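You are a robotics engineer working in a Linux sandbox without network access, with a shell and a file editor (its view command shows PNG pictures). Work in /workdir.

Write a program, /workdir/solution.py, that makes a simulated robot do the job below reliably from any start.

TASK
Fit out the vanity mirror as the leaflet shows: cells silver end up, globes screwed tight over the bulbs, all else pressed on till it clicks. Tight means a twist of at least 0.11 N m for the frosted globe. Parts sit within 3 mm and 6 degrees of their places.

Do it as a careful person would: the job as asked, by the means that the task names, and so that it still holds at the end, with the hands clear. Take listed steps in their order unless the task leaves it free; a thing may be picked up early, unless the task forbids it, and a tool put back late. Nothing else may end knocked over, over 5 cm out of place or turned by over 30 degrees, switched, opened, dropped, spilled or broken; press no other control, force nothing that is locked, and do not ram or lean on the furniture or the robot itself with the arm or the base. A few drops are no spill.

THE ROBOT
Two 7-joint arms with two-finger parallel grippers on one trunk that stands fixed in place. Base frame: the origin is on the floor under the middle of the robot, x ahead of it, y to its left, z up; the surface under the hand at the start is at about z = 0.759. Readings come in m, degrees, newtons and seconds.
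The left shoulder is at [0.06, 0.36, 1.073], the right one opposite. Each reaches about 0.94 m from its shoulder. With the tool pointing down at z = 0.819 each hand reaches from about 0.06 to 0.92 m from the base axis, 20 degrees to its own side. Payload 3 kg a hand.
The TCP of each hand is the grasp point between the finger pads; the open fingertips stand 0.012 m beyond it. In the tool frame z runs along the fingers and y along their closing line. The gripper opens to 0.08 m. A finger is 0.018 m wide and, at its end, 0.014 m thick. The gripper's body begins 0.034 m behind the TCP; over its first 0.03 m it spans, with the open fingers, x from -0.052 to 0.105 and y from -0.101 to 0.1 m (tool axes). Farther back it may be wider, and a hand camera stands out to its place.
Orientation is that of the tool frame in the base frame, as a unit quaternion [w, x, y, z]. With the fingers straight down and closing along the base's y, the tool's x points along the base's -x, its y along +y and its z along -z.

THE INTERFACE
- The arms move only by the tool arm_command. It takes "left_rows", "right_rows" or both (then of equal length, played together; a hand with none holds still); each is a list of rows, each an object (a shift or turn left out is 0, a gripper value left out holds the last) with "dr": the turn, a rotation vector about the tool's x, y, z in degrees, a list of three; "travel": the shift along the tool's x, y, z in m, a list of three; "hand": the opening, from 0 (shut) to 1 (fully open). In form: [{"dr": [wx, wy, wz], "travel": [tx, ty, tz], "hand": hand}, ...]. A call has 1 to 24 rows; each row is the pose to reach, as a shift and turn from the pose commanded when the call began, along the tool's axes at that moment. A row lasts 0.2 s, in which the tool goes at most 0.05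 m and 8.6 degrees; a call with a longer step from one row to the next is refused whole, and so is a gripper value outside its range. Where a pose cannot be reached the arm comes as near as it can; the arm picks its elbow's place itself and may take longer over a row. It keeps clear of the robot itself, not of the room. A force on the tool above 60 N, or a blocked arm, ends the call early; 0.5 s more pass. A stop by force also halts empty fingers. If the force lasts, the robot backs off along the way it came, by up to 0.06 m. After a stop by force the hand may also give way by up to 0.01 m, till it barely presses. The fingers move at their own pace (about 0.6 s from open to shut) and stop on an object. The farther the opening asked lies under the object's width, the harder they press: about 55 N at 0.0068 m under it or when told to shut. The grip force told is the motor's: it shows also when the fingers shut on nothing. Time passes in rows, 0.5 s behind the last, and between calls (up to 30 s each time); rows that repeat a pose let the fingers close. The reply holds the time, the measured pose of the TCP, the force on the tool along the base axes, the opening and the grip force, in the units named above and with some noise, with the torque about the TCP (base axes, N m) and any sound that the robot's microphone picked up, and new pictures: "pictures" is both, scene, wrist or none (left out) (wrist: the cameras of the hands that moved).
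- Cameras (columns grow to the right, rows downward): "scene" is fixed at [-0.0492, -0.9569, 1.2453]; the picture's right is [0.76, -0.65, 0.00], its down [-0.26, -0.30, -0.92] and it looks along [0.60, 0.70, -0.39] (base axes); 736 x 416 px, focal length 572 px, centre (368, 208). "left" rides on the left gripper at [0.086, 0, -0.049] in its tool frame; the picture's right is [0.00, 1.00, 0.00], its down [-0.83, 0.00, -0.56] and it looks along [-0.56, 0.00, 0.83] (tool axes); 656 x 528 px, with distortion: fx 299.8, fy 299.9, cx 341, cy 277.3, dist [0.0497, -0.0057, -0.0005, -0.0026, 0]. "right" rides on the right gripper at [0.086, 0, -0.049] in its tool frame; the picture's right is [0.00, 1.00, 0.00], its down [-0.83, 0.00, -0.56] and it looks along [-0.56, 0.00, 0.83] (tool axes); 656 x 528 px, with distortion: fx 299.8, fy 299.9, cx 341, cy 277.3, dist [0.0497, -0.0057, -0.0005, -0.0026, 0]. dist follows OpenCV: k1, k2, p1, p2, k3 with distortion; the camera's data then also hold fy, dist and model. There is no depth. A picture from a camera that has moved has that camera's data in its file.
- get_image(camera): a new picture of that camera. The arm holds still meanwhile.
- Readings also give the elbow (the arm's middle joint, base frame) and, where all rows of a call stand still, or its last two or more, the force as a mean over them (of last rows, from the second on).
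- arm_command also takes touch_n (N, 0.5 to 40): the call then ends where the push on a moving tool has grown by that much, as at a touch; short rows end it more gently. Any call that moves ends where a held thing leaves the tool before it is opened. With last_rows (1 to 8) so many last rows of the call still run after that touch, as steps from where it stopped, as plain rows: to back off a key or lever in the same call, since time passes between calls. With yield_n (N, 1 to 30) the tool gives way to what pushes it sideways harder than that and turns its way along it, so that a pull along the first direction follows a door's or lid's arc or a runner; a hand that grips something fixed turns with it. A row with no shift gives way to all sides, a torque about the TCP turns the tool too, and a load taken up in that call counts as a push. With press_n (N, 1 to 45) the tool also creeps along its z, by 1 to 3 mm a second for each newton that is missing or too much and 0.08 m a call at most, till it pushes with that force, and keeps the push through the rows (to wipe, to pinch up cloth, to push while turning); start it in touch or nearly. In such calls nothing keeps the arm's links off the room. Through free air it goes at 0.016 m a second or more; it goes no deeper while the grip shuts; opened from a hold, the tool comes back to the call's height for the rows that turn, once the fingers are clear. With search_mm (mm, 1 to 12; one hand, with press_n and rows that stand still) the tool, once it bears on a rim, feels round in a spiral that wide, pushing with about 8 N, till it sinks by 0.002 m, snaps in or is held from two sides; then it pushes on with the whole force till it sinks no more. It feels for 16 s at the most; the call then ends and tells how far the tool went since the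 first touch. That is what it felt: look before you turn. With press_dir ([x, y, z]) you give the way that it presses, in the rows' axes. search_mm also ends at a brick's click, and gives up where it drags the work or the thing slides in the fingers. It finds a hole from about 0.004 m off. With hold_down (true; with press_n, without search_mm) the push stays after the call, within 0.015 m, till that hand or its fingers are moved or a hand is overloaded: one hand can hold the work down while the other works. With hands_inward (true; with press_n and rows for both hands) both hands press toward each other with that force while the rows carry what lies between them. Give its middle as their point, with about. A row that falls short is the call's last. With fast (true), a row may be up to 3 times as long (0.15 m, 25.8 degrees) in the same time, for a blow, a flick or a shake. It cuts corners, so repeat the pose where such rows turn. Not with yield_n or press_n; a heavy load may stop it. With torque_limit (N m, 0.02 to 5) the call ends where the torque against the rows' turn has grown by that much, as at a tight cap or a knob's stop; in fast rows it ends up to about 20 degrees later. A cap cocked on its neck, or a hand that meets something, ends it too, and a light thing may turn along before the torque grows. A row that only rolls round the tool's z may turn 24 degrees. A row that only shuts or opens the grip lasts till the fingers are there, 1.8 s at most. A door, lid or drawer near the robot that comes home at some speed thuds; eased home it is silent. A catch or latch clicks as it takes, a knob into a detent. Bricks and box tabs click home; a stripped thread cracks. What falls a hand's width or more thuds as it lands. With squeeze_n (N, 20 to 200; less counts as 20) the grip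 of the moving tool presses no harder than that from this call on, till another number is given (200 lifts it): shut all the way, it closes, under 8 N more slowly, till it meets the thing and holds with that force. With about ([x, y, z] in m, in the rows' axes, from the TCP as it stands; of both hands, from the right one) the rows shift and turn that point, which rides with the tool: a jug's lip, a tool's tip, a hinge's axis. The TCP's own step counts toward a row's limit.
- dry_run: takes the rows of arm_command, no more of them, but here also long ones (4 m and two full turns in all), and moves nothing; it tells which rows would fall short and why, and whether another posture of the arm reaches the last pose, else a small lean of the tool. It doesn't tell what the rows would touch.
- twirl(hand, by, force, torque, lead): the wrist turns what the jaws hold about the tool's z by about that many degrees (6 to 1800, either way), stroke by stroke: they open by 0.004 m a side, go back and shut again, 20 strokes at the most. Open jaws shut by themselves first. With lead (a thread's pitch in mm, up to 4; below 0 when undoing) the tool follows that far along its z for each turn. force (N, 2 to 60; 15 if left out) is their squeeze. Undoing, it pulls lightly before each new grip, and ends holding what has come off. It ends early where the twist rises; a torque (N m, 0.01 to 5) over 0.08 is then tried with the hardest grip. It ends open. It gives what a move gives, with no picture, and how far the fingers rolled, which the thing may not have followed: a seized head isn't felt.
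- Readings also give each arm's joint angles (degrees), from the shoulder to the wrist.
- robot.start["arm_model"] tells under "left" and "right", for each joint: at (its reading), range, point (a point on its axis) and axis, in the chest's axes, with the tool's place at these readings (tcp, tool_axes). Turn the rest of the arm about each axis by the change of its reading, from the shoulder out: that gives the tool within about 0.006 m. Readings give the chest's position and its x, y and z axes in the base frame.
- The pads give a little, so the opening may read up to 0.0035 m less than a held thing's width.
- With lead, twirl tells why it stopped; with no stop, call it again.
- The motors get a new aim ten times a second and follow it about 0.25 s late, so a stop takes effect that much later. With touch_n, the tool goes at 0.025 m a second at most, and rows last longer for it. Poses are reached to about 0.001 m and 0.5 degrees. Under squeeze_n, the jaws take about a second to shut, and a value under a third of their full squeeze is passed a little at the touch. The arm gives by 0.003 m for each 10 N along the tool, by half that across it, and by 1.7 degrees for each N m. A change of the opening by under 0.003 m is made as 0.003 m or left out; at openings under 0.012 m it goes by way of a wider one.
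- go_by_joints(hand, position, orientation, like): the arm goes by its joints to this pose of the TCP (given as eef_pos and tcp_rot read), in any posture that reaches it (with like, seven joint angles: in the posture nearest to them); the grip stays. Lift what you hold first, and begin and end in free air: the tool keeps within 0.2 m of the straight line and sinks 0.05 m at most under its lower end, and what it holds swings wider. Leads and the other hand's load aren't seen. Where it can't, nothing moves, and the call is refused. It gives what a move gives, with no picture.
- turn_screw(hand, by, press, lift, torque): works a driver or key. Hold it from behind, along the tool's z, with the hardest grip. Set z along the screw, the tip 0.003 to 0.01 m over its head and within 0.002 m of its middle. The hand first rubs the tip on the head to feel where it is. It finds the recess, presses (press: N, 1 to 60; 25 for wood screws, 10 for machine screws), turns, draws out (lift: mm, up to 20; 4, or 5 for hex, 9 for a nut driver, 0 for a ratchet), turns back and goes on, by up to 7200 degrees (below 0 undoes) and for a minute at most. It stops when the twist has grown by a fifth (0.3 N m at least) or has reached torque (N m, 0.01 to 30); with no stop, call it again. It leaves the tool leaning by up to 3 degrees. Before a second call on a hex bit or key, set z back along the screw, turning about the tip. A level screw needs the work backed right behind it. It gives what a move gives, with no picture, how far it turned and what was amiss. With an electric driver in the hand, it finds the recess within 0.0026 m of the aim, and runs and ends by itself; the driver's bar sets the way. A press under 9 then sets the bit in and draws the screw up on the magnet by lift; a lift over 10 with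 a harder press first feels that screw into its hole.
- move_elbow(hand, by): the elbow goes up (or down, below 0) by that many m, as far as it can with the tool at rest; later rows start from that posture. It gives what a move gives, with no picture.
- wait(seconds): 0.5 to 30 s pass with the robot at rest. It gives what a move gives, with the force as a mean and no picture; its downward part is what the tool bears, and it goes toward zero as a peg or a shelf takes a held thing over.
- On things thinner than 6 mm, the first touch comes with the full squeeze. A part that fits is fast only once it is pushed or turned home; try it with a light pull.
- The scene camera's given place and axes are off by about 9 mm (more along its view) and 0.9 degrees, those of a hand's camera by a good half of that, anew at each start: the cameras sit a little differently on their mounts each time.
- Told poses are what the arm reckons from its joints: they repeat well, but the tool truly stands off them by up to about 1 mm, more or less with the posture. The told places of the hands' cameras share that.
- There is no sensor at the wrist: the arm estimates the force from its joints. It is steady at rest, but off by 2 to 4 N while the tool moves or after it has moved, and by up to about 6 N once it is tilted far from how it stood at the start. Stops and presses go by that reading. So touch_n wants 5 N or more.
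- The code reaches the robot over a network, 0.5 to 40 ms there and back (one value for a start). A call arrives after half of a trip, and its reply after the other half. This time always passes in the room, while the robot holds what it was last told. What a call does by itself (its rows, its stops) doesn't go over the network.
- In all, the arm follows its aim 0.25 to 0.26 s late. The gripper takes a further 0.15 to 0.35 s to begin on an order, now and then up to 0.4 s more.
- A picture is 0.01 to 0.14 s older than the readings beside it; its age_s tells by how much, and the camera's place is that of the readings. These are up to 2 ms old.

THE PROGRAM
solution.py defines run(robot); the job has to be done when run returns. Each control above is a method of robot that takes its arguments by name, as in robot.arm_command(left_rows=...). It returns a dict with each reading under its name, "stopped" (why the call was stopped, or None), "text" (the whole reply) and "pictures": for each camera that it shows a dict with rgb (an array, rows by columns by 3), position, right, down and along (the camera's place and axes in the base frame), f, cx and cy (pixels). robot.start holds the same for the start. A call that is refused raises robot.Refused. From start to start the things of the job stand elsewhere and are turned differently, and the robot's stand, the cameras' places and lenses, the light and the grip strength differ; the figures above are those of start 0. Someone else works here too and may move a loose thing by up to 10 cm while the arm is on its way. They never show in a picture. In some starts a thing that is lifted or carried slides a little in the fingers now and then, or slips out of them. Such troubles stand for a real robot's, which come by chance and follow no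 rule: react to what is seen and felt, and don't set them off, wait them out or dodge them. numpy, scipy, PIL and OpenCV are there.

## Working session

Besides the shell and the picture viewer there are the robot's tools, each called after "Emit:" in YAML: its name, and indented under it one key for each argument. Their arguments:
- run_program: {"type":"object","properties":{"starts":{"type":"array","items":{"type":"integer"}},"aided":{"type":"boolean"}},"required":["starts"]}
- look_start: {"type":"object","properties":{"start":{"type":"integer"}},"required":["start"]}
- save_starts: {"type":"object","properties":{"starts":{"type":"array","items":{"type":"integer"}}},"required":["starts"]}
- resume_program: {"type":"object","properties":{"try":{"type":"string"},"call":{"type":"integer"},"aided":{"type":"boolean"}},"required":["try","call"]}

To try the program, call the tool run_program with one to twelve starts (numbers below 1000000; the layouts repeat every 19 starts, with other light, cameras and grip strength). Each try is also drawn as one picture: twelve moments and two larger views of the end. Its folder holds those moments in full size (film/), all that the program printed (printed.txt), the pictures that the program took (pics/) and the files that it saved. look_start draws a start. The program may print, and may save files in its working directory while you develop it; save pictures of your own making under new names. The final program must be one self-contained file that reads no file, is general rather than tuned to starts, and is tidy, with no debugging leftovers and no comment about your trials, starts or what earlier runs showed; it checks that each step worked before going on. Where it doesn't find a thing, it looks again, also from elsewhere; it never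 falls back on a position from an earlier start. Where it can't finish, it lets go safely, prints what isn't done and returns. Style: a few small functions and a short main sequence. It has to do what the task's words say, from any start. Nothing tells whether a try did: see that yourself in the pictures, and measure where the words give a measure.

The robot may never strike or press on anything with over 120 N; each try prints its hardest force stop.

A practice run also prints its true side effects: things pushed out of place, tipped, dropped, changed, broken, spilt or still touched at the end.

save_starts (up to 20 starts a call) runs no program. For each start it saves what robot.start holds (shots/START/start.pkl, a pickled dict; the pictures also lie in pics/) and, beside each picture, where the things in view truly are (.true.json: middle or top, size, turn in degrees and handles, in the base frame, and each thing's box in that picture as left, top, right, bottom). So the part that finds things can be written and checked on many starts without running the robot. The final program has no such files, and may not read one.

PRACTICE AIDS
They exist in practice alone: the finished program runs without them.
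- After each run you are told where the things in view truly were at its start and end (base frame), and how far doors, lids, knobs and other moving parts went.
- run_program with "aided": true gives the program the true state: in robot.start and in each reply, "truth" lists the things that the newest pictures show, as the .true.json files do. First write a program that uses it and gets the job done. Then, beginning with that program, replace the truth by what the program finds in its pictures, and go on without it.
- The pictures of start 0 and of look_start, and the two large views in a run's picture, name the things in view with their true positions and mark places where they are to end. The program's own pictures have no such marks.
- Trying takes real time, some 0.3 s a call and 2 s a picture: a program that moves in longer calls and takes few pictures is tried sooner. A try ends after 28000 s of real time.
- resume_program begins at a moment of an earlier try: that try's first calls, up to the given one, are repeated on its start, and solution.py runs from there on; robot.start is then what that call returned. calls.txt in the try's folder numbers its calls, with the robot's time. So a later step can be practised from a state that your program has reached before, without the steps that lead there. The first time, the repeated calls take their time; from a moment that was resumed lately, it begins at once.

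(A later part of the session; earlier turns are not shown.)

```bash
cd /workdir && cat src/00_head.py src/10_geometry.py src/20_view.py src/30_frame.py
```

```text
"""Fits out the vanity mirror: cells, cover, magnifying mirror, knob, bulbs, globes.

The left hand fits every part. The right hand brings what lies out of the left one's reach
and holds lying parts up for it. Both hand cameras are calibrated on the frame first.
Lengths are in metres and angles in degrees; tables of shapes are in millimetres.
"""
import itertools
from dataclasses import dataclass, field
from functools import cached_property

import cv2
import numpy as np
from scipy import ndimage
from scipy.optimize import least_squares
from scipy.spatial.transform import Rotation

MM = 0.001
UP = np.array([0.0, 0.0, 1.0])


class Trouble(Exception):
    """A step did not work; the text says how."""


# ---------------------------------------------------------------- geometry

def unit(vectors):
    return vectors / np.maximum(np.linalg.norm(vectors, axis=-1, keepdims=True), 1e-12)


def turned(yaw, tilt=0.0, roll=0.0):
    """Rotation matrices from turns about z, then y, then x."""
    angles = np.stack(np.broadcast_arrays(yaw, tilt, roll), -1)
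    return Rotation.from_euler('ZYX', angles, degrees=True).as_matrix()


def attitude(angles):
    """The tool's axes. At zero it points down, with its camera on the robot's side."""
    return turned(*np.asarray(angles, float).T) * [-1.0, 1.0, -1.0]


def angles_of(axes):
    return Rotation.from_matrix(axes * [-1.0, 1.0, -1.0]).as_euler('ZYX', degrees=True)


def heading(vector):
    return np.degrees(np.arctan2(vector[..., 1], vector[..., 0]))


def wrapped(angle, period=360):
    return (angle + period / 2) % period - period / 2


def placed(pose, points):
    """Points given in the axes of a pose (x, y, z, yaw[, tilt, roll]), in the base frame."""
    return pose[:3] + np.asarray(points) @ turned(*pose[3:]).T


def local(pose, points):
    return (np.asarray(points) - pose[:3]) @ turned(*pose[3:])


def lattice(*axes):
    return np.stack(np.meshgrid(*axes, indexing='ij'), -1)


def circle(centre, radius, count=24):
    """Points on a level circle with their tangents, as rows of six numbers."""
    angle = np.arange(count) * 2 * np.pi / count
    out = np.stack([np.cos(angle), np.sin(angle), 0 * angle], 1)
    return np.hstack([(centre + radius * out) * MM, np.cross(UP, out)])


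def segment(start, end, step=6.0):
    start, end = np.array(start, float), np.array(end, float)
    count = max(2, round(np.linalg.norm(end - start) / step))
    share = (np.arange(count)[:, None] + 0.5) / count
    return np.hstack([(start + share * (end - start)) * MM, np.tile(unit(end - start), (count, 1))])


def rectangle(x0, x1, y0, y1, z, step=6.0):
    corners = [(x0, y0, z), (x1, y0, z), (x1, y1, z), (x0, y1, z)]
    return np.vstack([segment(corners[i - 1], corners[i], step) for i in range(4)])


def block(x0, x1, y0, y1, low, high):
    """Points on the sides and the top of a box."""
    top = lattice(np.arange(x0, x1, 12), np.arange(y0, y1, 12), [high]).reshape(-1, 3) * MM
    sides = [rectangle(x0, x1, y0, y1, z, step)[:, :3] for z, step in ((low, 8), ((low + high) / 2, 8), (high, 3))]
    return np.vstack([top, *sides])


def moved(outline, pose):
    return np.hstack([placed(pose, outline[:, :3]), outline[:, 3:] @ turned(*pose[3:]).T])


# ---------------------------------------------------------------- pictures

@dataclass
class Camera:
    """How far a hand camera sits off its told place, and the colour it gives to white."""
    offset: np.ndarray = field(default_factory=lambda: np.zeros(6))
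    white: np.ndarray = field(default_factory=lambda: np.full(3, 200.0))


def pick_pixels(image, pixels, smooth=cv2.INTER_LINEAR):
    flat = np.nan_to_num(pixels, nan=-9.0).astype(np.float32).reshape(-1, 2)
    padded = np.vstack([flat, np.zeros((1024 - len(flat) % 1024, 2), np.float32)])
    values = cv2.remap(image, padded.reshape(-1, 1024, 2), None, smooth, borderMode=cv2.BORDER_REPLICATE)
    return values.reshape(len(padded), -1)[:len(flat)].reshape(pixels.shape[:-1] + image.shape[2:])


def edge_field(image, blur):
    """Per pixel the direction of its edge, at twice the angle, with a length up to one."""
    image = cv2.GaussianBlur(image, (0, 0), 0.8)
    gx, gy = cv2.Sobel(image, -1, 1, 0) / 8, cv2.Sobel(image, -1, 0, 1) / 8
    doubled = np.dstack([(gy * gy - gx * gx).sum(2), -(2 * gx * gy).sum(2)])
    doubled /= np.linalg.norm(doubled, axis=2, keepdims=True) + 40
    return cv2.GaussianBlur(doubled, (0, 0), blur)


def doubled_angle(directions):
    x, y = np.moveaxis(unit(directions[..., :2]), -1, 0)
    return np.stack([x * x - y * y, 2 * x * y], -1)


class View:
    """One picture of a hand camera, with the pose of the tool when it was taken."""

    def __init__(self, camera, picture, tcp, axes, opening):
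        self.camera, self.picture, self.tcp, self.axes, self.opening = camera, picture, tcp, axes, opening
        self.rgb = cv2.GaussianBlur(picture['rgb'].astype(np.float32), (0, 0), 0.6)
        told = np.stack([picture['right'], picture['down'], picture['along']], 1)
        self.told = Rotation.from_matrix(told).as_matrix()

    @property
    def eye(self):
        return self.picture['position'] + self.told @ self.camera.offset[:3]

    @cached_property
    def edge_field(self):
        return edge_field(self.rgb, 1.5)

    @cached_property
    def tints(self):
        """Where the picture has each of the parts' colours."""
        red, green, blue = np.moveaxis(self.rgb / self.camera.white + 0.01, 2, 0)
        red, blue = red / green, blue / green
        masks = {'yellow': (blue < 0.65) & (red > 0.9) & (red < 1.35) & (green > 0.2),
                 'copper': (red > 1.2) & (blue < 0.95),
                 'green': (red < 0.7) & (blue < 0.97),
                 'pale': (np.abs(red - 1) < 0.11) & (np.abs(blue - 1) < 0.11) & (green > 0.35)}
        return {name: mask.astype(np.float32) for name, mask in masks.items()}

    def project(self, points):
        """Pixels of points; those behind the camera or far to its side get none."""
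        axes = self.told @ Rotation.from_rotvec(self.camera.offset[3:]).as_matrix()
        x, y, depth = np.moveaxis((points - self.eye) @ axes, -1, 0)
        depth = np.where(2 * depth > np.hypot(x, y), depth, np.nan)
        x, y, lens = x / depth, y / depth, self.picture
        k1, k2, p1, p2, k3 = lens['dist']
        r2 = x * x + y * y
        gain = 1 + r2 * (k1 + r2 * (k2 + r2 * k3))
        u = x * gain + 2 * p1 * x * y + p2 * (r2 + 2 * x * x)
        v = y * gain + 2 * p2 * x * y + p1 * (r2 + 2 * y * y)
        return np.stack([lens['cx'] + lens['f'] * u, lens['cy'] + lens['fy'] * v], -1)

    @cached_property
    def open_sight(self):
        """The pixels that are neither at the picture's border nor on a finger."""
        mask = np.zeros(self.rgb.shape[:2], np.float32)
        mask[5:-5, 5:-5] = 1
        for side in (-1, 1):
            corners = [(x, side * (self.opening / 2 / MM + y), z) for x in (-10, 10)
                       for y, z in ((-1, 13), (15, 13), (-1, -40), (28, -22), (28, -40))]
            pixels = self.project(self.tcp + np.array(corners) * MM @ self.axes.T)
            cv2.fillConvexPoly(mask, cv2.convexHull(pixels[np.isfinite(pixels[:, 0])].astype(np.int32)), 0)
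        return mask

    def shows(self, pixels):
        return pick_pixels(self.open_sight, pixels, cv2.INTER_NEAREST) > 0

    def trace(self, outline):
        """The pixels of an outline and its directions there."""
        pixels = self.project(outline[..., :3])
        return pixels, unit(self.project(outline[..., :3] + 0.1 * MM * outline[..., 3:]) - pixels)

    def edges(self, outline, reach):
        """For each point of an outline: its pixel, its normal, and how far along that the edge lies."""
        pixels, along = self.trace(outline)
        normal = along[:, ::-1] * [1, -1]
        steps = np.arange(-reach - 1, reach + 1.01, 0.25)
        line = pixels[:, None] + normal[:, None] * steps[:, None]
        profile = sum(pick_pixels(self.rgb, line + side * along[:, None], cv2.INTER_CUBIC) for side in (-1, 0, 1))
        slope, steps = np.linalg.norm(profile[:, 4:] - profile[:, :-4], axis=2) / 3, steps[3:-3]
        before, here, after = slope[:, :-2], slope[:, 1:-1], slope[:, 2:]
        merit = (here >= before) * (here > after) * (here > 4) * here * np.exp(-(steps / reach) ** 2)
        best = np.arange(len(merit)), merit.argmax(1)
        bend = np.minimum(before[best] - 2 * here[best] + after[best], -1e-6)
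        offset = steps[best[1]] + 0.125 * (before[best] - after[best]) / bend
        return pixels, normal, np.where(merit[best] > 0, offset, np.nan)


def nearest(views, point, count=4):
    return sorted(views, key=lambda view: np.linalg.norm(view.eye[:2] - point[:2]))[:count]


def fit(model, guess, slack, reaches, fingers_too=False):
    """Adjusts numbers until the outlines made from them lie on the pictures' edges.

    model(numbers) lists (view, outline, which points show); slack is how far each number
    may be off its guess. Returns the numbers and the share of points that lie on an edge.
    """
    guess, slack = np.array(guess, float), np.array(slack, float)
    numbers, free = guess.copy(), np.flatnonzero(slack)
    for reach in reaches:
        outlines = model(numbers)
        found = [view.edges(outline, reach) for view, outline, _ in outlines]
        pixels, normal, offset = (np.concatenate(column) for column in zip(*found))
        shown = np.concatenate([visible & (view.shows(seen[0]) | fingers_too)
                                for (view, _, visible), seen in zip(outlines, found)])
        used = shown & np.isfinite(offset)
        nudged = []
        for i in free:
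            trial = numbers + 0.01 * slack[i] * (np.arange(len(guess)) == i)
            there = np.concatenate([view.project(outline[:, :3]) for view, outline, _ in model(trial)])
            nudged.append(100 * ((there - pixels) * normal).sum(1)[used])
        slopes, miss = np.nan_to_num(np.array(nudged).T), offset[used]
        for _ in range(5):
            weighted = slopes.T / (1 + (miss / max(reach / 4, 0.4)) ** 2)
            step = np.linalg.solve(weighted @ slopes + np.eye(len(free)),
                                   weighted @ offset[used] - (numbers - guess)[free] / slack[free])
            miss = offset[used] - slopes @ step
        numbers[free] += step * slack[free]
    return numbers, (np.abs(miss) < 0.8).sum() / max(shown.sum(), 20)


def match(view, outline, pose, span, turns, lifts=(0.0,), pitch=1.5 * MM):
    """Slides and turns a flat outline round a pose; returns the pose where it meets most edges."""
    half, shift = int(np.linalg.norm(outline[:, :2], axis=1).max() / pitch) + 20, int(span / pitch)
    steps = np.arange(-half - shift, half + shift + 1) * pitch
    best = (-np.inf, pose)
    for lift in lifts:
        pixels = view.project(pose[:3] + lattice(steps, steps, [lift])[:, :, 0].transpose(1, 0, 2))
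        edges = edge_field(pick_pixels(view.rgb, pixels), 1.2) * view.shows(pixels)[..., None]
        for turn in turns:
            trial = pose + [0, 0, lift, turn]
            lines = moved(outline, trial)
            rays = lines[:, :3] - view.eye
            flat = view.eye + rays * (trial[2] - view.eye[2]) / rays[:, 2:]
            column, row = np.clip(np.round((flat - trial[:3])[:, :2] / pitch) + half, 0, 2 * half).astype(int).T
            pattern = np.zeros((2 * half + 1, 2 * half + 1, 2), np.float32)
            pattern[row, column] = doubled_angle(lines[:, 3:])
            _, score, _, at = cv2.minMaxLoc(cv2.matchTemplate(edges, pattern, cv2.TM_CCORR))
            if score > best[0]:
                best = (score, trial + [(at[0] - shift) * pitch, (at[1] - shift) * pitch, 0, 0])
    return best[1]


# ---------------------------------------------------------------- the frame
# Its origin is amid the six sockets, level with their tops; y runs from the cell holder to the far end.

SOCKETS = [(x, y) for x in (69, -69) for y in (78, 0, -78)]
CELL_HOLES = [(11.5, -173.6), (-11.5, -173.6)]
HOLDER, STUD, SHAFT = (0, -173.6), (0, 39), (0, -120)
FRAME_HEIGHT = 33 * MM


def frame_outline(covered=()):
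    """The frame's sharp edges, without the sockets that carry something."""
    lines = [rectangle(-89, 89, -98, 104, -11, 5), rectangle(-79.8, 79.8, -192.1, -155.1, 0.8, 4)]
    for x, y in SOCKETS:
        if (x, y) not in covered:
            lines += [circle([x, y, 0], 10), circle([x, y, -1.5], 4.3, 16)]
        lines.append(circle([x, y, -10.3], 14.7))
    return np.vstack(lines)


def fit_frame(view, outline, pose, slack, reaches):
    return fit(lambda trial: [(view, moved(outline, trial), True)], pose, slack, reaches)


def find_frame(view, guess, span, turn):
    """The frame's pose in a picture of a camera that need not be calibrated."""
    outline = frame_outline()
    pose = match(view, outline, guess, span, np.arange(-turn, turn + 1, 2.0), np.arange(-20, 21, 10) * MM)
    pose = match(view, outline, pose, 10 * MM, np.arange(-2, 2.1, 1.0), np.arange(-8, 9, 4) * MM)
    return fit_frame(view, outline, np.r_[pose, 0, 0], [0.005, 0.005, 0.01, 2, 1, 1], (5, 4, 3, 2, 2))


def finger_outline(view):
    """The edges of the open finger pads that the hand's own camera sees."""
    lines = []
    for side in (-1, 1):
        pad = side * view.opening / 2 / MM
        lines += [segment([8.7, pad + side * 9.4, -4], [8.7, pad + side * 9.4, 7], 0.5),
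                  segment([8.7, pad + side * 1.5, 9.3], [8.7, pad + side * 8, 9.3], 0.3),
                  segment([-8.7, pad + side, -6], [-8.7, pad + side * 5, -6], 0.3)]
    lines = np.vstack(lines)
    return np.hstack([view.tcp + lines[:, :3] @ view.axes.T, lines[:, 3:] @ view.axes.T])


def calibrate(views, guess):
    """Finds a camera's true place from pictures of the frame and the fingers; returns the frame's pose."""
    camera, outline = views[0].camera, frame_outline()
    found = [(view, *find_frame(view, guess, 35 * MM, 2)) for view in views]
    found = [(view, view.project(placed(pose, outline[:, :3]))) for view, pose, share in found if share > 0.4]
    if len(found) < 3:
        raise Trouble('the frame does not show well enough to calibrate a camera')
    shown = [view.shows(pixels) for view, pixels in found]
    fingers = [(view, finger_outline(view), True) for view, _ in found if view.opening > 0.03]

    def misses(numbers):
        camera.offset = numbers[4:]
        return np.concatenate([(view.project(placed(numbers[:4], outline[:, :3])) - pixels)[inside].ravel()
                               for (view, pixels), inside in zip(found, shown)])

    def model(numbers):
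        camera.offset = numbers[4:10]
        return fingers + [(view, moved(outline, numbers[:4] + [*arm_error, 0]), inside)
                          for (view, _), arm_error, inside in zip(found, numbers[10:].reshape(-1, 3), shown)]

    slack = np.r_[0.01, 0.01, 0.01, 1.0, [0.006] * 3, [0.01] * 3]
    rough = least_squares(misses, np.r_[guess, camera.offset], x_scale=slack, loss='soft_l1').x
    errors = np.ones(3 * len(found))
    numbers, share = fit(model, np.r_[rough, 0 * errors], np.r_[slack, 0.25 * MM * errors], (7, 5, 4, 3, 2, 2), True)
    camera.offset = numbers[4:10]
    band = placed(numbers[:4], lattice(np.arange(-80, 81, 10), [-145, -105], [-10]).reshape(-1, 3) * MM)
    camera.white = np.median(np.vstack([pick_pixels(view.rgb, view.project(band))[view.shows(view.project(band))]
                                        for view, _ in found]), 0)
    return numbers[:4], share
```

```bash
cd /workdir && cat src/40_parts.py src/50_table.py
```

```text
# ---------------------------------------------------------------- the parts

@dataclass(frozen=True)
class Kind:
    """The shape of a thing, measured up its axis from its foot."""
    name: str
    count: int
    height: float
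    radius: float
    hold: float = 0.0    # how far down the fingertips come when it stands
    tubes: tuple = ()    # radius, from, to
    rims: tuple = ()     # radius, where, and which way its flat face looks (0: it has none)
    spots: tuple = ()    # where on the axis which colour shows
    ball: float = 0.0    # where the centre of a ball lies
    length: float = 0.0  # the long side of a box
    lies: bool = False   # whether it also rests on its side


CELL = Kind('cell', 2, 50, 7, 37.5, tubes=((7, 1, 48),), spots=((22, 'green'), (8, 'green')), lies=True,
            rims=((7, 0, -1), (7, 35, 0), (6.8, 49, 1), (2.6, 49.6, 1)))
COVER = Kind('cover', 1, 24, 15, 8, spots=((24, 'copper'),), length=53)
MIRROR = Kind('magnifying mirror', 1, 16, 24, 3.5, tubes=((24, 1, 14),),
              rims=((24, 0, -1), (23.6, 15, 1), (21.5, 16, 1)))
KNOB = Kind('knob', 1, 16, 12, 3.5, tubes=((12, 1, 14),), spots=((16, 'copper'),), rims=((12, 0, -1), (11.8, 14.5, 1)))
BULB = Kind('bulb', 6, 31, 6.5, 15.5, tubes=((4, 0.5, 8.5), (6.5, 9.5, 21), (6, 22, 26)), lies=True,
            spots=((26.5, 'yellow'), (13, 'pale')), rims=((3.9, 0.4, -1), (6.5, 9.2, -1), (6.3, 21.1, 0), (3.8, 30.7, 1)))
GLOBE = Kind('globe', 6, 39, 18.9, 11.7, tubes=((13.5, 1, 6),), spots=((21, 'pale'),), rims=((13.5, 0.4, -1),), ball=20.8)
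KINDS = [CELL, COVER, MIRROR, KNOB, BULB, GLOBE]
JAR = Kind('jar', 1, 101, 50, rims=((49, 101, 1),))
POT = Kind('pot', 2, 66, 42, rims=((41, 66, 1),))


@dataclass(eq=False)
class Part:
    """A loose part: the middle of its axis, and its own axes, of which z runs from foot to top."""
    kind: Kind
    centre: np.ndarray
    axes: np.ndarray
    merit: float = 0.0

    def at(self, along):
        return self.centre + self.axes[:, 2] * (along - self.kind.height / 2) * MM

    @property
    def upright(self):
        return self.axes[2, 2] > 0.96

    @property
    def skin(self):
        """Points all over its surface."""
        kind, middle = self.kind, self.kind.height / 2
        if kind.length:
            points = block(-kind.length / 2, kind.length / 2, -kind.radius, kind.radius, 0, kind.height)
        else:
            levels, tubes = np.linspace(0, kind.height, 11), np.array(kind.tubes or [(kind.radius, 0, 1)])
            radii = np.interp(levels, tubes[:, 1:].ravel(), tubes[:, 0].repeat(2))
            if kind.ball:
                radii = np.sqrt(np.maximum(kind.radius ** 2 - (levels - kind.ball) ** 2, radii ** 2 * (levels < kind.ball)))
            points = np.vstack([circle([0, 0, level], radius, 30)[:, :3] for level, radius in zip(levels, radii)])
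        return self.centre + (points - middle * MM * UP) @ self.axes.T


def box_lines(kind, eye):
    half = np.array([kind.length / 2, kind.radius, kind.height / 2])
    for axis, signs in itertools.product(range(3), itertools.product((-1, 1), repeat=2)):
        others, along = [i for i in range(3) if i != axis], np.eye(3)[axis]
        points = np.linspace(-0.85, 0.85, round(half[axis] / 2))[:, None] * along * half
        points[:, others] = signs * half[others]
        yield points + [0, 0, half[2]], along, ((eye - [0, 0, half[2]])[..., others] * signs > half[others]).any(-1)


def round_lines(kind, eye):
    bearing, distance = np.arctan2(eye[..., 1], eye[..., 0]), np.hypot(eye[..., 0], eye[..., 1]) + 1e-6

    def outward(angle):
        return np.stack([np.cos(angle), np.sin(angle), 0 * angle], -1)

    for (radius, low, high), side in itertools.product(kind.tubes, (-1, 1)):
        out = outward(bearing + side * np.arccos(np.minimum(radius / distance, 1)))
        count = max(3, round((high - low) / 2.5))
        steep = distance > 0.3 * np.abs(eye[..., 2] - high)
        yield radius * out + np.linspace(low, high, count)[:, None] * UP, UP, steep
    for radius, level, face in kind.rims:
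        out = outward(np.linspace(0, 2 * np.pi, round(10 + 1.5 * radius), endpoint=False))
        facing = (out * eye).sum(-1) > radius + 0.1 * np.abs(eye[..., 2] - level)
        yield radius * out + level * UP, np.cross(UP, out), facing | (face * (eye[..., 2] - level) > 0)


def ball_lines(kind, eye):
    """The ball's limb, and those lines of its neck that the ball does not hide."""
    sight = eye - kind.ball * UP
    way, sine = unit(sight), kind.radius / np.linalg.norm(sight, axis=-1, keepdims=True)
    across = unit(np.cross(way, [0.01, 0.02, 1.0]))
    angle = np.linspace(0, 2 * np.pi, 40, endpoint=False)[:, None]
    out = across * np.cos(angle) + np.cross(way, across) * np.sin(angle)
    limb = kind.radius * (way * sine + out * np.sqrt(1 - sine ** 2))
    yield limb + kind.ball * UP, np.cross(way, out), limb[..., 2] > -0.65 * kind.radius
    for points, along, visible in round_lines(kind, eye):
        ray = unit(eye - points)
        beside = np.linalg.norm(np.cross(kind.ball * UP - points, ray), axis=-1) > kind.radius + 0.5
        yield points, along, visible & (beside | (((kind.ball * UP - points) * ray).sum(-1) < 0))


def silhouette(kind, centres, axes, eye, thin=1):
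    """The outline of a part, or of many, as seen from a place, and which of its points show."""
    middle = kind.height / 2 * UP
    own_eye = ((eye - centres)[..., None, :] @ axes) / MM + middle
    lines, visible = [], []
    for points, along, shows in (ball_lines if kind.ball else box_lines if kind.length else round_lines)(kind, own_eye):
        shape = own_eye.shape[:-2] + points.shape[-2:]
        points, along = (np.broadcast_to(each, shape)[..., ::thin, :] for each in (points, along))
        lines.append(np.concatenate([centres[..., None, :] + (points - middle) @ axes.T * MM, along @ axes.T], -1))
        visible.append(np.broadcast_to(shows, shape[:-1])[..., ::thin])
    return np.concatenate(lines, -2), np.concatenate(visible, -1)


def refine(part, views, slack, reaches, basis=np.eye(3)):
    """Fits a part to pictures; slack bounds its shift (mm) and turn along the axes of basis."""
    def changed(numbers):
        turn = Rotation.from_rotvec(basis @ numbers[3:], degrees=True).as_matrix()
        return part.centre + basis @ numbers[:3] * MM, turn @ part.axes

    def model(numbers):
        return [(view, *silhouette(part.kind, *changed(numbers), view.eye)) for view in views]

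    numbers, merit = fit(model, np.zeros(6), slack, reaches)
    return Part(part.kind, *changed(numbers), merit)


def rests(kind):
    """The ways in which a part can rest: its axes at each turn, and how high its middle then lies."""
    standing = turned(np.arange(0, 180, 7.5 if kind.length else 180)), kind.height / 2
    return [standing] + [(turned(np.arange(0, 360, 10.0), 90), kind.radius)] * kind.lies


def coloured(views, points, tint):
    """Whether points have a colour in any of the pictures."""
    pixels = [view.project(points) for view in views]
    return sum(pick_pixels(view.tints[tint], there) * view.shows(there) for view, there in zip(views, pixels)) > 0.7


def edge_share(kind, views, centres, axes):
    """How well the outlines of parts at these places meet the pictures' edges."""
    total, count = 0.0, 0
    for view in views:
        outline, visible = silhouette(kind, centres, axes, view.eye, thin=2 + (kind is MIRROR) * 2)
        pixels, along = view.trace(outline)
        shown = visible & view.shows(pixels)
        agreement = np.nan_to_num((pick_pixels(view.edge_field, pixels) * doubled_angle(along)).sum(-1))
        total, count = total + (agreement * shown).sum(1), count + shown.sum(1)
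    return total / (count + 20)


def trials(kind, views, ground):
    """Scores a part on every point of the ground where its colours show, in every way it can rest."""
    for turns, lift in rests(kind):
        mark = (kind.spots[0][0] - kind.height / 2) * MM if kind.spots else 0.0
        marks = ground[::1 + (kind.radius > 12)] + (lift * MM + turns[0, 2, 2] * mark) * UP
        for _, tint in kind.spots[:1]:
            marks = marks[coloured(views, marks, tint)]
        for axes in turns[:len(turns) * bool(len(marks))]:
            centres = marks - axes[:, 2] * mark
            parts, scores = Part(kind, centres, axes), edge_share(kind, views, centres, axes)
            for along, tint in () if parts.upright else kind.spots[1:]:
                scores = scores * coloured(views, parts.at(along), tint)
            yield from (Part(kind, centres[i], axes, scores[i]) for i in np.flatnonzero(scores > 0.08))


def search(kind, views, strips, most):
    """The likeliest places of a part on some strips of ground, fitted to the nearest pictures."""
    scored = [part for ground in strips for part in trials(kind, nearest(views, ground.mean(0)), ground)]
    found = []
    for part in sorted(scored, key=lambda part: -part.merit)[:4000]:
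        if len(found) < most and all(np.linalg.norm(part.centre - other.centre) > kind.radius * MM for other in found):
            found.append(part)
    return [settle(part, nearest(views, part.centre), (4, 3, 2, 2)) for part in found
            if sum(view.shows(view.project(part.centre)) for view in nearest(views, part.centre)) > 1]


def settle(part, views, reaches):
    """Fits a part that rests on something level."""
    return refine(part, views, [2, 2, 1, 0, 0, 8 if part.kind.length or not part.upright else 0], reaches)


# ---------------------------------------------------------------- the table
# A tray's origin lies on the table under its middle, the leaflet's at its front left foot.

TRAY_HALF, TRAY_FLOOR = np.array([90, 125]) * MM, 5 * MM
BULB_RINGS = [(-62, y) for y in (-80, 0, 80)]
CELL_RINGS = [(52, 50), (52, -10)]
LEAFLET_TOP, LEAFLET_BASE = (154, 267), 189
LEVEL = 125 * MM


def find_outline(views, outline, guess, span):
    """The pose of something that stands on the table, matched in each picture and fitted to all."""
    def model(pose):
        return [(view, moved(outline, pose), True) for view in views]

    poses = [match(view, outline, guess, span, np.arange(-20, 21, 2.0)) for view in views]
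    return max((fit(model, pose, [0.003, 0.003, 0, 2], (4, 3, 2)) for pose in poses), key=lambda result: result[1])[0]


def tray_outline():
    rim = rectangle(-89.5, 89.5, -124.5, 124.5, 10.3, 4)
    straight = (np.abs(rim[:, :2]) < TRAY_HALF - 15 * MM).any(1)
    return np.vstack([rim[straight]] + [circle([x, y, 13.5], 7.8) for x, y in BULB_RINGS])


def tray_solid(with_cells):
    lines = [rectangle(-90 + inset, 90 - inset, -125 + inset, 125 - inset, 10.5, 2) for inset in (0, 4)]
    lines += [circle([x, y, 13.5], 8) for x, y in BULB_RINGS]
    lines += [circle([x, y, 17.5], 10.8) for x, y in CELL_RINGS if with_cells]
    return np.vstack(lines)[:, :3]


def leaflet_outline():
    (back, high), foot, heel = LEAFLET_TOP, [0, 0, 0], [LEAFLET_BASE, 0, 0]
    ends = [(foot, heel), (foot, [0.6 * back, 0, 0.6 * high]), (foot, [0, -150, 0]), (heel, [LEAFLET_BASE, -80, 0])]
    return np.vstack([segment(*pair, 3) for pair in ends])


def leaflet_solid():
    back, high = LEAFLET_TOP
    face = [segment([0, y, 0], [back, y, high], 10) for y in (3, -20, -50, -90, -140, -200)]
    return np.vstack(face + [segment([0, 0, 3], [LEAFLET_BASE, 0, 3])])[:, :3]


def frame_solid():
    rings = [circle([x, y, 0], 10)[:, :3] for x, y in SOCKETS] + [circle([*STUD, -5], 7)[:, :3]]
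    return np.vstack([block(-96, 96, -154, 111, -33, -10), block(-81, 81, -193, -155, -33, 1),
                      block(-24, 24, -186, -162, 1, 7), *rings])


class Table:
    """What is known of the frame, the parts and all that stands about them."""

    def __init__(self, frame):
        self.frame, self.top = frame, frame[2] - FRAME_HEIGHT
        self.trays, self.leaflet, self.clutter = [], None, []
        self.loose, self.fitted, self.tried = [], [], []

    def spot(self, x, y):
        """The pose on the table's top at millimetres from the frame's origin."""
        return np.r_[placed(self.frame, [x * MM, y * MM, -FRAME_HEIGHT]), self.frame[3]]

    def floor(self, points):
        """The height of what a part would rest on at these points."""
        in_tray = np.any([(np.abs(local(tray, points)[..., :2]) < TRAY_HALF).all(-1) for tray in self.trays], 0)
        x, y, _ = np.moveaxis(local(self.frame, points) / MM, -1, 0)
        on_frame = (np.abs(x) < 95) & (y > -155) & (y < 110)
        return np.where(on_frame, self.frame[2] - 10.5 * MM, self.top + TRAY_FLOOR * in_tray)

    def strips(self, xs, ys):
        """Points on the ground at millimetres from the frame's origin, in strips from right to left."""
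        points = placed(self.frame, lattice(xs, ys, [0])[:, :, 0] * MM)
        points[..., 2] = self.floor(points)
        taken = np.linalg.norm(lattice(xs, ys)[:, :, None] - np.array([*SOCKETS, STUD, SHAFT, HOLDER]), axis=3).min(2) < 18
        return [points[:, first:first + 45][~taken[:, first:first + 45]] for first in range(0, len(ys), 45)]

    def find_surroundings(self, views):
        self.trays = [find_outline(nearest(views, guess), tray_outline(), guess, 80 * MM)
                      for guess in (self.spot(10, 260), self.spot(10, -350))]
        guess = self.spot(-100, -505)
        self.leaflet = find_outline(nearest(views, guess), leaflet_outline(), guess, 70 * MM)
        behind = self.strips(np.arange(140, 260, 2), np.arange(-480, -60, 2))
        self.clutter = [thing for kind in (JAR, POT) for thing in search(kind, views, behind, kind.count)]

    def find_parts(self, views):
        """Lists the loose parts: of each kind the likeliest ones that do not overlap, as many as are left."""
        strips = self.strips(np.arange(-150, 160, 2), np.arange(-540, 500, 2))
        found = [part for kind in KINDS if self.missing(kind) for part in search(kind, views, strips, 3 * kind.count + 3)]
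        self.loose = []
        for part in sorted(found, key=lambda part: -part.merit):
            room = len(self.of_kind(part.kind)) < self.missing(part.kind)
            if part.merit > 0.4 and room and not any(overlap(part, other) for other in self.loose + self.mounted()):
                self.loose.append(part)

    def find_again(self, part, views):
        """Searches for a part close round the spot where it was seen."""
        ground = part.centre + lattice(np.arange(-14, 15, 1.5), np.arange(-14, 15, 1.5), [0]).reshape(-1, 3) * MM
        ground[:, 2] = self.floor(part.centre)
        return max(search(part.kind, views, [ground], 3), key=lambda found: found.merit, default=None)

    def follow_frame(self, views):
        """Updates the frame's pose, which gives way to pushes, by its own edges and those of the parts on it."""
        uppermost = {place.spot: place for place in self.fitted if place.kind is not CELL}
        outline = frame_outline(uppermost)

        def model(pose):
            parts = [place.seated(pose) for place in uppermost.values()]
            return ([(view, moved(outline, pose), True) for view in views]
                    + [(view, *silhouette(part.kind, part.centre, part.axes, view.eye)) for part in parts for view in views])

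        guesses, fits = [self.frame], []
        for span, turn in ((12 * MM, 4), (110 * MM, 30)):
            guesses += [match(view, outline, self.frame, span, np.arange(-turn, turn + 1, 1.0)) for view in views]
            fits += [fit(model, guess, [0.002, 0.002, 0.0007, 1], (8, 6, 4, 3, 2, 2)) for guess in guesses[len(fits):]]
            pose, share = max(fits, key=lambda result: result[1])
            if share > 0.4:
                self.frame = pose
                return share
        raise Trouble('the frame does not show')

    def off_leaflet(self, pose):
        """The pose, moved to the left as far as a hand needs to turn beside the leaflet."""
        lack = max(0.2 - local(self.leaflet, pose[:3])[1], 0)
        return np.r_[pose[:3] + lack * turned(self.leaflet[3])[:, 1], pose[3:]]

    def of_kind(self, kind):
        return [part for part in self.loose if part.kind is kind]

    def missing(self, kind):
        return kind.count - sum(place.kind is kind for place in self.fitted)

    def mounted(self):
        return [place.seated(self.frame) for place in self.fitted]

    def obstacles(self, without=()):
        """Points on all that a hand must keep off."""
        solids = [placed(self.frame, frame_solid()), placed(self.leaflet, leaflet_solid())]
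        solids += [placed(tray, tray_solid(tray is self.trays[0])) for tray in self.trays]
        solids += [part.skin for part in self.loose + self.mounted() + self.clutter if part not in without]
        solids += [placed(np.r_[jar.at(0), self.leaflet[3]], block(-85, -45, -24, 24, 0, 32)) for jar in self.clutter[:1]]
        return np.vstack(solids)


def overlap(part, other):
    ends = [np.array([each.at(share * each.kind.height)[:2] for share in (0.15, 0.5, 0.85)]) for each in (part, other)]
    return np.linalg.norm(ends[0][:, None] - ends[1], axis=2).min() < 0.8 * (part.kind.radius + other.kind.radius) * MM
```

```bash
cd /workdir && cat src/60_arm.py src/65_survey.py src/70_grasps.py
```

```text
# ---------------------------------------------------------------- the arms

FULL_OPENING = 0.08
CAMERA_PLACE, CAMERA_SIGHT = np.array([0.086, 0.0, -0.049]), np.array([-0.5624, 0.0, 0.8269])
UPPER_ARM, FOREARM, CROOK, STRETCH = 0.3266, 0.3928, 12.1, 0.708
WRIST_BEHIND, WRIST_ASIDE = 0.2069, 0.088
OVER_ALL, REST_JOINTS = 1.12, [-14, -60, 0, 159, 0, 82, -14]


class Arm:
    """One arm. A pose is the TCP's place followed by the three angles of its attitude."""

    def __init__(self, robot, side, readings):
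        self.robot, self.side, self.readings = robot, side, readings
        self.sign = 1 if side == 'left' else -1
        self.shoulder = np.array([0.06, 0.36 * self.sign, 1.073])
        self.camera, self.partner, self.hold, self.clicks = Camera(), None, None, 0

    def read(self, name):
        return np.array(self.readings[f'{self.side}_{name}'], float)

    @property
    def tcp(self):
        return self.read('eef_pos')

    @property
    def axes(self):
        return Rotation.from_quat(np.roll(self.read('tcp_rot'), -1)).as_matrix()

    @property
    def opening(self):
        return float(self.read('grip_width'))

    @property
    def pose(self):
        return self.unwound(np.r_[self.tcp, angles_of(self.axes)])

    def wrist_turn(self, poses):
        """How far the last joint stands off the middle of its range."""
        return wrapped(poses[..., 3] - heading(poses[..., :3] - self.shoulder) + 45 * self.sign)

    def unwound(self, pose):
        yaw = heading(pose[:3] - self.shoulder) - 45 * self.sign + self.wrist_turn(pose)
        return np.r_[pose[:3], yaw, pose[4:]]

    def wrist(self, poses):
        """Where the forearm ends while the elbow is up."""
        along = attitude(poses[..., 3:])[..., 2]
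        behind = poses[..., :3] - WRIST_BEHIND * along
        forearm = behind - self.shoulder
        for _ in range(4):
            line = behind - WRIST_ASIDE * unit(np.cross(np.cross(along, forearm), along)) - self.shoulder
            length = np.linalg.norm(line, axis=-1, keepdims=True)
            fold = np.arccos(np.minimum((length ** 2 + FOREARM ** 2 - UPPER_ARM ** 2) / (2 * FOREARM * length), 1))
            slope = np.arcsin(line[..., 2:] / length) - fold - np.radians(CROOK)
            forearm = unit(line * [1, 1, 0]) * np.cos(slope) + UP * np.sin(slope)
        return self.shoulder + line

    def within_stretch(self, poses):
        return np.linalg.norm(self.wrist(poses) - self.shoulder, axis=-1) < STRETCH

    def reaches(self, poses):
        """Whether the arm is long enough, and neither the forearm's roll nor the last joint is near its end."""
        aside = ((self.wrist(poses) - poses[..., :3])[..., None, :] @ attitude(poses[..., 3:]))[..., 0, :]
        turn = self.wrist_turn(poses)
        roll = wrapped(heading(aside) + 45 * self.sign - turn)
        return self.within_stretch(poses) & (np.maximum(np.abs(turn), np.abs(turn + roll)) < 148) & (np.abs(roll) < 75)

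    def command(self, rows, **options):
        reply = self.robot.arm_command(**{f'{self.side}_rows': rows}, **options)
        self.readings.update(reply)
        self.clicks += 'snap' in reply['text']
        return reply

    def follow(self, *poses, step=0.045, **options):
        """Goes through poses in straight lines; returns why it stopped early, if it did."""
        path = [self.pose]
        for pose in map(self.unwound, poses):
            change = pose - path[-1]
            if len(path) > 1 and np.abs(change).max() < 0.1 * MM:
                continue
            count = int(max(np.linalg.norm(change[:3]) / step, np.abs(change[3:]).sum() / 8)) + 1
            path += [*np.linspace(path[-1], pose, count + 1)[1:], pose]
        for first in range(0, len(path) - 1, 24):
            origin, axes = path[first][:3], attitude(path[first][3:])
            rows = [{'travel': ((pose[:3] - origin) @ axes).tolist(),
                     'dr': Rotation.from_matrix(axes.T @ attitude(pose[3:])).as_rotvec(degrees=True).tolist()}
                    for pose in path[first + 1:first + 25]]
            stopped = self.command(rows, **options)['stopped']
            if stopped or np.linalg.norm(self.tcp - path[first + len(rows)][:3]) > 6 * MM:
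                return stopped or 'it fell short'
        return None

    def move(self, *poses, within=3 * MM):
        """Goes through free air to the last pose, and corrects what it misses it by."""
        for route in (poses, poses[-1:], poses[-1:]):
            stopped = self.follow(*route)
            if stopped:
                raise Trouble(f'the {self.side} arm was stopped: {stopped}')
            if np.linalg.norm(self.tcp - poses[-1][:3]) < within:
                return

    def feel(self, pose, step=1.5 * MM):
        """Goes slowly towards a pose until it touches something; returns how far short it ended."""
        stopped = self.follow(pose, step=step, touch_n=7)
        if stopped and 'as much as was asked' not in stopped:
            raise Trouble(f'the {self.side} arm was stopped: {stopped}')
        return np.linalg.norm(self.tcp - pose[:3])

    def cross(self, pose, height):
        """Rises to a height, goes over the pose and sinks to it."""
        here = self.pose
        self.move(np.r_[here[:2], max(here[2], height), here[3:]], np.r_[pose[:2], max(pose[2], height), pose[3:]], pose)

    def grip(self, opening, squeeze=200):
        self.command([{'hand': float(np.clip(opening / FULL_OPENING, 0, 1))}, {}], squeeze_n=squeeze)

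    def twirl(self, by, torque):
        self.readings.update(self.robot.twirl(hand=self.side, by=by, force=15, lead=1.5 * by / abs(by), torque=torque))
        return self.readings['text']

    @property
    def rest(self):
        return np.array([0.3, 0.42 * self.sign, OVER_ALL, 0, 0, 0])

    @property
    def resting(self):
        return np.linalg.norm(self.tcp - self.rest[:3]) < 0.02

    @property
    def twisted(self):
        """Whether the elbow has wandered so far round that a joint may come to its end."""
        return abs(self.read('joint angles')[2]) > 50

    def swing_to(self, position):
        """Goes by the joints to a place high over the table, with the tool down and the elbow up."""
        try:
            self.readings.update(self.robot.go_by_joints(hand=self.side, position=position.tolist(),
                                                         orientation=[0, 0, 1, 0], like=REST_JOINTS))
        except self.robot.Refused as refusal:
            raise Trouble(f'the {self.side} arm cannot change its posture: {refusal}') from refusal

    def go_to_rest(self):
        self.cross(self.rest, OVER_ALL)
        if np.abs(self.read('joint angles') - REST_JOINTS).max() > 15:
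            self.swing_to(self.rest[:3])

    def look(self):
        picture = self.robot.get_image(camera=self.side)['pictures'][self.side]
        return View(self.camera, picture, self.tcp, self.axes, self.opening)

    def drawn_in(self, pose):
        """The pose, drawn towards the robot as far as the arm's length demands."""
        pose = pose.copy()
        while not self.within_stretch(pose) and pose[0] > 0.2:
            pose[0] -= 5 * MM
        return pose

    def tour(self, frame, stations):
        """Takes a picture from each station: a spot (mm, by the frame), a distance and an attitude."""
        views = []
        for spot, distance, angles in stations:
            angles = np.add(angles, [frame[3], 0, 0])
            sight = attitude(angles) @ (CAMERA_PLACE + distance * CAMERA_SIGHT)
            pose = self.drawn_in(np.r_[placed(frame, np.array(spot) * MM) - sight, angles])
            self.cross(pose, min(self.tcp[2], pose[2]) if views else max(self.tcp[2], pose[2]))
            views.append(self.look())
        return views


# ---------------------------------------------------------------- looking about
# A station of a camera is a spot (mm, by the frame), the distance to it and the tool's attitude.

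CALIBRATION = {
    'left': [((0, -30, 0), 0.26, (0, 25, 0)), ((0, -30, 0), 0.22, (-75, 10, 0)), ((0, -30, 0), 0.20, (0, -5, 0)),
             ((0, -30, 0), 0.22, (70, 10, 0)), ((0, -60, 0), 0.24, (0, 20, 20))],
    'right': [((0, -90, 0), 0.25, (80, 5, 0)), ((0, -110, 0), 0.23, (130, 10, 0)), ((0, -100, 0), 0.25, (180, 20, 0)),
              ((0, -110, 0), 0.22, (30, 5, 0))]}
SURVEY = {
    'left': [((40, 170, -33), 0.28, (0, 15, 0)), ((40, 360, -33), 0.28, (0, 15, 0)), ((50, 350, -33), 0.28, (180, 22, 0)),
             ((50, 170, -33), 0.28, (180, 22, 0)), ((50, -20, -33), 0.28, (180, 22, 0))],
    'right': [((40, -220, -33), 0.28, (0, 15, 0)), ((40, -340, -33), 0.29, (0, 15, 0)),
              ((50, -340, -33), 0.29, (180, 22, 0)), ((50, -210, -33), 0.28, (180, 22, 0))]}


def sight_frame(arm):
    """Looks over the table, from one side after another, until the frame shows."""
    for x, y in ((0.52, 0.2), (0.45, 0.05), (0.6, 0.35), (0.62, 0.05), (0.45, 0.35)):
        arm.move(np.array([x, y, 1.08, 0, 20, 0]))
        pose, share = find_frame(arm.look(), np.array([x + 0.08, y, 0.793, 0]), 0.18, 24)
        if share > 0.5:
            return pose[:4]
    raise Trouble('the frame does not show')


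def get_bearings(arms):
    """Calibrates both cameras on the frame, and maps the table."""
    arms[1].go_to_rest()
    frame, views = sight_frame(arms[0]), []
    for arm in arms:
        pictures = arm.tour(frame, CALIBRATION[arm.side][:2])
        arm.grip(FULL_OPENING / 2)
        pose, share = calibrate(pictures + arm.tour(frame, CALIBRATION[arm.side][2:]), frame)
        if DEBUG: print('calibrated', arm.side, pose * 1000, share, arm.camera.offset * 1000)
        frame = pose if arm is arms[0] else frame
        arm.grip(FULL_OPENING)
        views += arm.tour(frame, SURVEY[arm.side])
        arm.go_to_rest()
    table = Table(frame)
    table.find_surroundings(views)
    table.find_parts(views)
    return table


def look_again(arms, table, turn):
    """Lists the loose parts anew, from stations that are turned a little."""
    views = []
    for arm in arms:
        arm.grip(FULL_OPENING)
        views += arm.tour(table.frame, [(spot, distance, np.add(angles, [turn, 0, 0]))
                                        for spot, distance, angles in SURVEY[arm.side]])
        arm.go_to_rest()
    table.follow_frame(nearest(views, table.frame, 3))
    table.find_surroundings(views)
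    table.find_parts(views)


# ---------------------------------------------------------------- grasps
# A grasp is a row of nine numbers: a pose, the width gripped (mm), the spare opening (mm) and a cost.

TIP, PAD = 12.3, 8.8
ROOMS, ROOM_WORTHS = (-1.5, 0.8, 2, 6), (-8, 1.8, 4.5, 5.5)
TILTS = (-15, 0, 15, 30, 42)
SPARES = ((12, 0.0), (7, 0.2), (4, 0.4), (2.5, 0.6))


def tip_drop(tilt):
    """How far the fingertips' lowest corner lies under the TCP."""
    return (TIP * np.cos(np.radians(tilt)) + PAD * np.abs(np.sin(np.radians(tilt)))) * MM


def grasp_rows(sites, yaws, tilts, lifts, width):
    """Every mix of the choices; all but the yaws come with their costs. A site is where the tips come down to."""
    return np.array([[*site + (tip_drop(tilt) + lift * MM) * UP, yaw, tilt, 0, width, spare, a + abs(tilt) / 25 + b + c]
                     for (site, a), yaw, tilt, (lift, b), (spare, c)
                     in itertools.product(sites, yaws, tilts, lifts, SPARES)])


def standing_grasps(part, tilts=(0,)):
    kind, sites, lifts = part.kind, [(part.at(part.kind.hold), 0)], ((0, 0), (3.5, 0.7))
    if not kind.length:
        return grasp_rows(sites, np.arange(0, 360, 10), tilts, lifts, 2 * kind.radius)
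    yaws = heading(part.axes[:, 0]) + np.array([0, 180])
    return np.vstack([grasp_rows(sites, yaws, tilts, lifts, 2 * kind.radius),
                      grasp_rows([(sites[0][0], 1)], yaws + 90, tilts, lifts, kind.length)])


def giving_grasps(part):
    """Grasps across a lying part near its foot, which leave its top free for the other hand."""
    sites = [(part.at(along) - part.kind.radius * MM * UP, abs(along - 5) / 4) for along in (3.5, 5, 6.5)]
    return grasp_rows(sites, [heading(part.axes[:, 2])], [0], ((1.5, 0), (3, 0.8)), 2 * part.kind.radius)


def moving_grasps(part):
    """All grasps by which a part can be carried to another spot; a lying one may be taken askew or by its ends."""
    if part.upright:
        return standing_grasps(part, TILTS)
    rows = []
    for askew in range(-75, 91, 15):
        yaw, column = heading(part.axes[:, 2]) + askew, abs(askew) // 15
        x, y, _ = ((part.skin - part.centre) @ turned(yaw) / MM).T
        lifts = ((1.5, 0), (3, 0.5), (4.5, 1.5), (6.5, 5 if column < 4 else 3))
        for share in (-1, -0.5, 0, 0.5, 1):
            shift = share * (12, 9, 7, 1.5, 3, 4.5, 6)[column]
            between = y[np.abs(x - shift) < PAD + 1]
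            site = part.centre + turned(yaw) @ [shift, (between.min() + between.max()) / 2, -part.kind.radius] * MM
            cost = (0, 1, 2.5, 3.5, 2.5, 1.5, 1)[column] + share ** 2
            rows.append(grasp_rows([(site, cost)], [yaw, yaw + 180], TILTS, lifts, np.ptp(between)))
    return np.vstack(rows)


def dragging_grasps(part):
    """Poses in which the gap between the fingertips rides on top of a lying part."""
    yaws, lifts = heading(part.axes[:, 2]) + np.array([0, 180]), [(part.kind.radius - 0.5, 0)]
    rows = np.vstack([grasp_rows([(part.centre, abs(askew) / 20)], yaws + askew, range(-15, 41, 5), lifts, 0)
                      for askew in range(-30, 31, 10)])
    return rows[rows[:, 7] == 7]


def outside(*overhangs):
    """The distance to a box from how far a point lies beyond each of its sides; below zero inside."""
    return np.sqrt(sum(np.maximum(each, 0) ** 2 for each in overhangs)) + np.minimum(np.maximum.reduce(overhangs), 0)


def room(arm, grasps, obstacles):
    """How many millimetres the hand has to spare as it comes along its axis and shuts."""
    reach = np.linalg.norm((obstacles - grasps[:, :3].mean(0))[:, :2], axis=1) - np.ptp(grasps[:, :2], axis=0).max()
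    rise = obstacles[:, 2] - grasps[:, 2].min()
    near, high = obstacles[(reach < 0.07) & (rise > -0.025)], obstacles[(reach < 0.14 + rise) & (rise > -0.003)]
    rooms = []
    for batch in np.array_split(grasps, len(grasps) // 100 + 1):
        tcp, axes, half, spare = batch[:, None, :3], attitude(batch[:, 3:6]), batch[:, 6:7] / 2, batch[:, 7:8] / 2
        x, y, z = np.moveaxis((near - tcp) @ axes / MM, 2, 0)
        back = np.clip((TIP - z) / 34, 0, 1)
        fingers = outside(np.abs(x) - 9 - 2 * back, np.abs(y) - half - spare - 14 - 12.5 * back, 2 * (z - TIP + 0.6))
        x, y, z = np.moveaxis((high - tcp) @ axes / MM, 2, 0)
        body = np.minimum(outside(np.abs(x) - np.clip(14 - z / 5, 21, 45), np.abs(y) - 101, z + 34),
                          outside(np.abs(x - 26.5) - 78.5, np.abs(y) - 24, z + 41))
        wrist = np.linalg.norm(high - arm.wrist(batch[:, :6])[:, None], axis=2) / MM - 80
        gaps = np.hstack([fingers, (body - 2) / 1.5, wrist / 5, spare])
        rooms.append(gaps.min(1))
    return np.concatenate(rooms)


def shifted(pose, shift):
    return np.r_[pose[:3] + shift, pose[3:]]


def backed(poses, distance):
    """The poses drawn back along the tool's axis."""
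    shift = attitude(poses[..., 3:6])[..., 2] * np.asarray(distance)[..., None]
    return np.concatenate([poses[..., :3] - shift, poses[..., 3:6]], -1)


def raised(poses, height):
    """The poses drawn back along the tool's axis up to a height."""
    return backed(poses, np.maximum(height - poses[..., 2], 0) / -attitude(poses[..., 3:6])[..., 2, 2])


def ranked(arm, grasps, table, without=()):
    """Those grasps that the arm reaches and has room for, best first; the last number is now their worth."""
    grasps = grasps[arm.reaches(grasps[:, :6]) & arm.reaches(raised(grasps, table.top + LEVEL))]
    if not len(grasps):
        return grasps
    rooms = room(arm, grasps, table.obstacles(without))
    worth = np.interp(rooms, ROOMS, ROOM_WORTHS) - grasps[:, 8] - (arm.wrist_turn(grasps) / 150) ** 2
    for tried in table.tried:
        alike = np.abs(wrapped(grasps[:, 3] - tried[3], 180)) < 20
        worth -= 2.5 * alike * (np.linalg.norm(grasps[:, :3] - tried[:3], axis=1) < 5 * MM)
    order = np.argsort(-worth)
    return np.c_[grasps[:, :8], worth][order][rooms[order] > ROOMS[0]]
```

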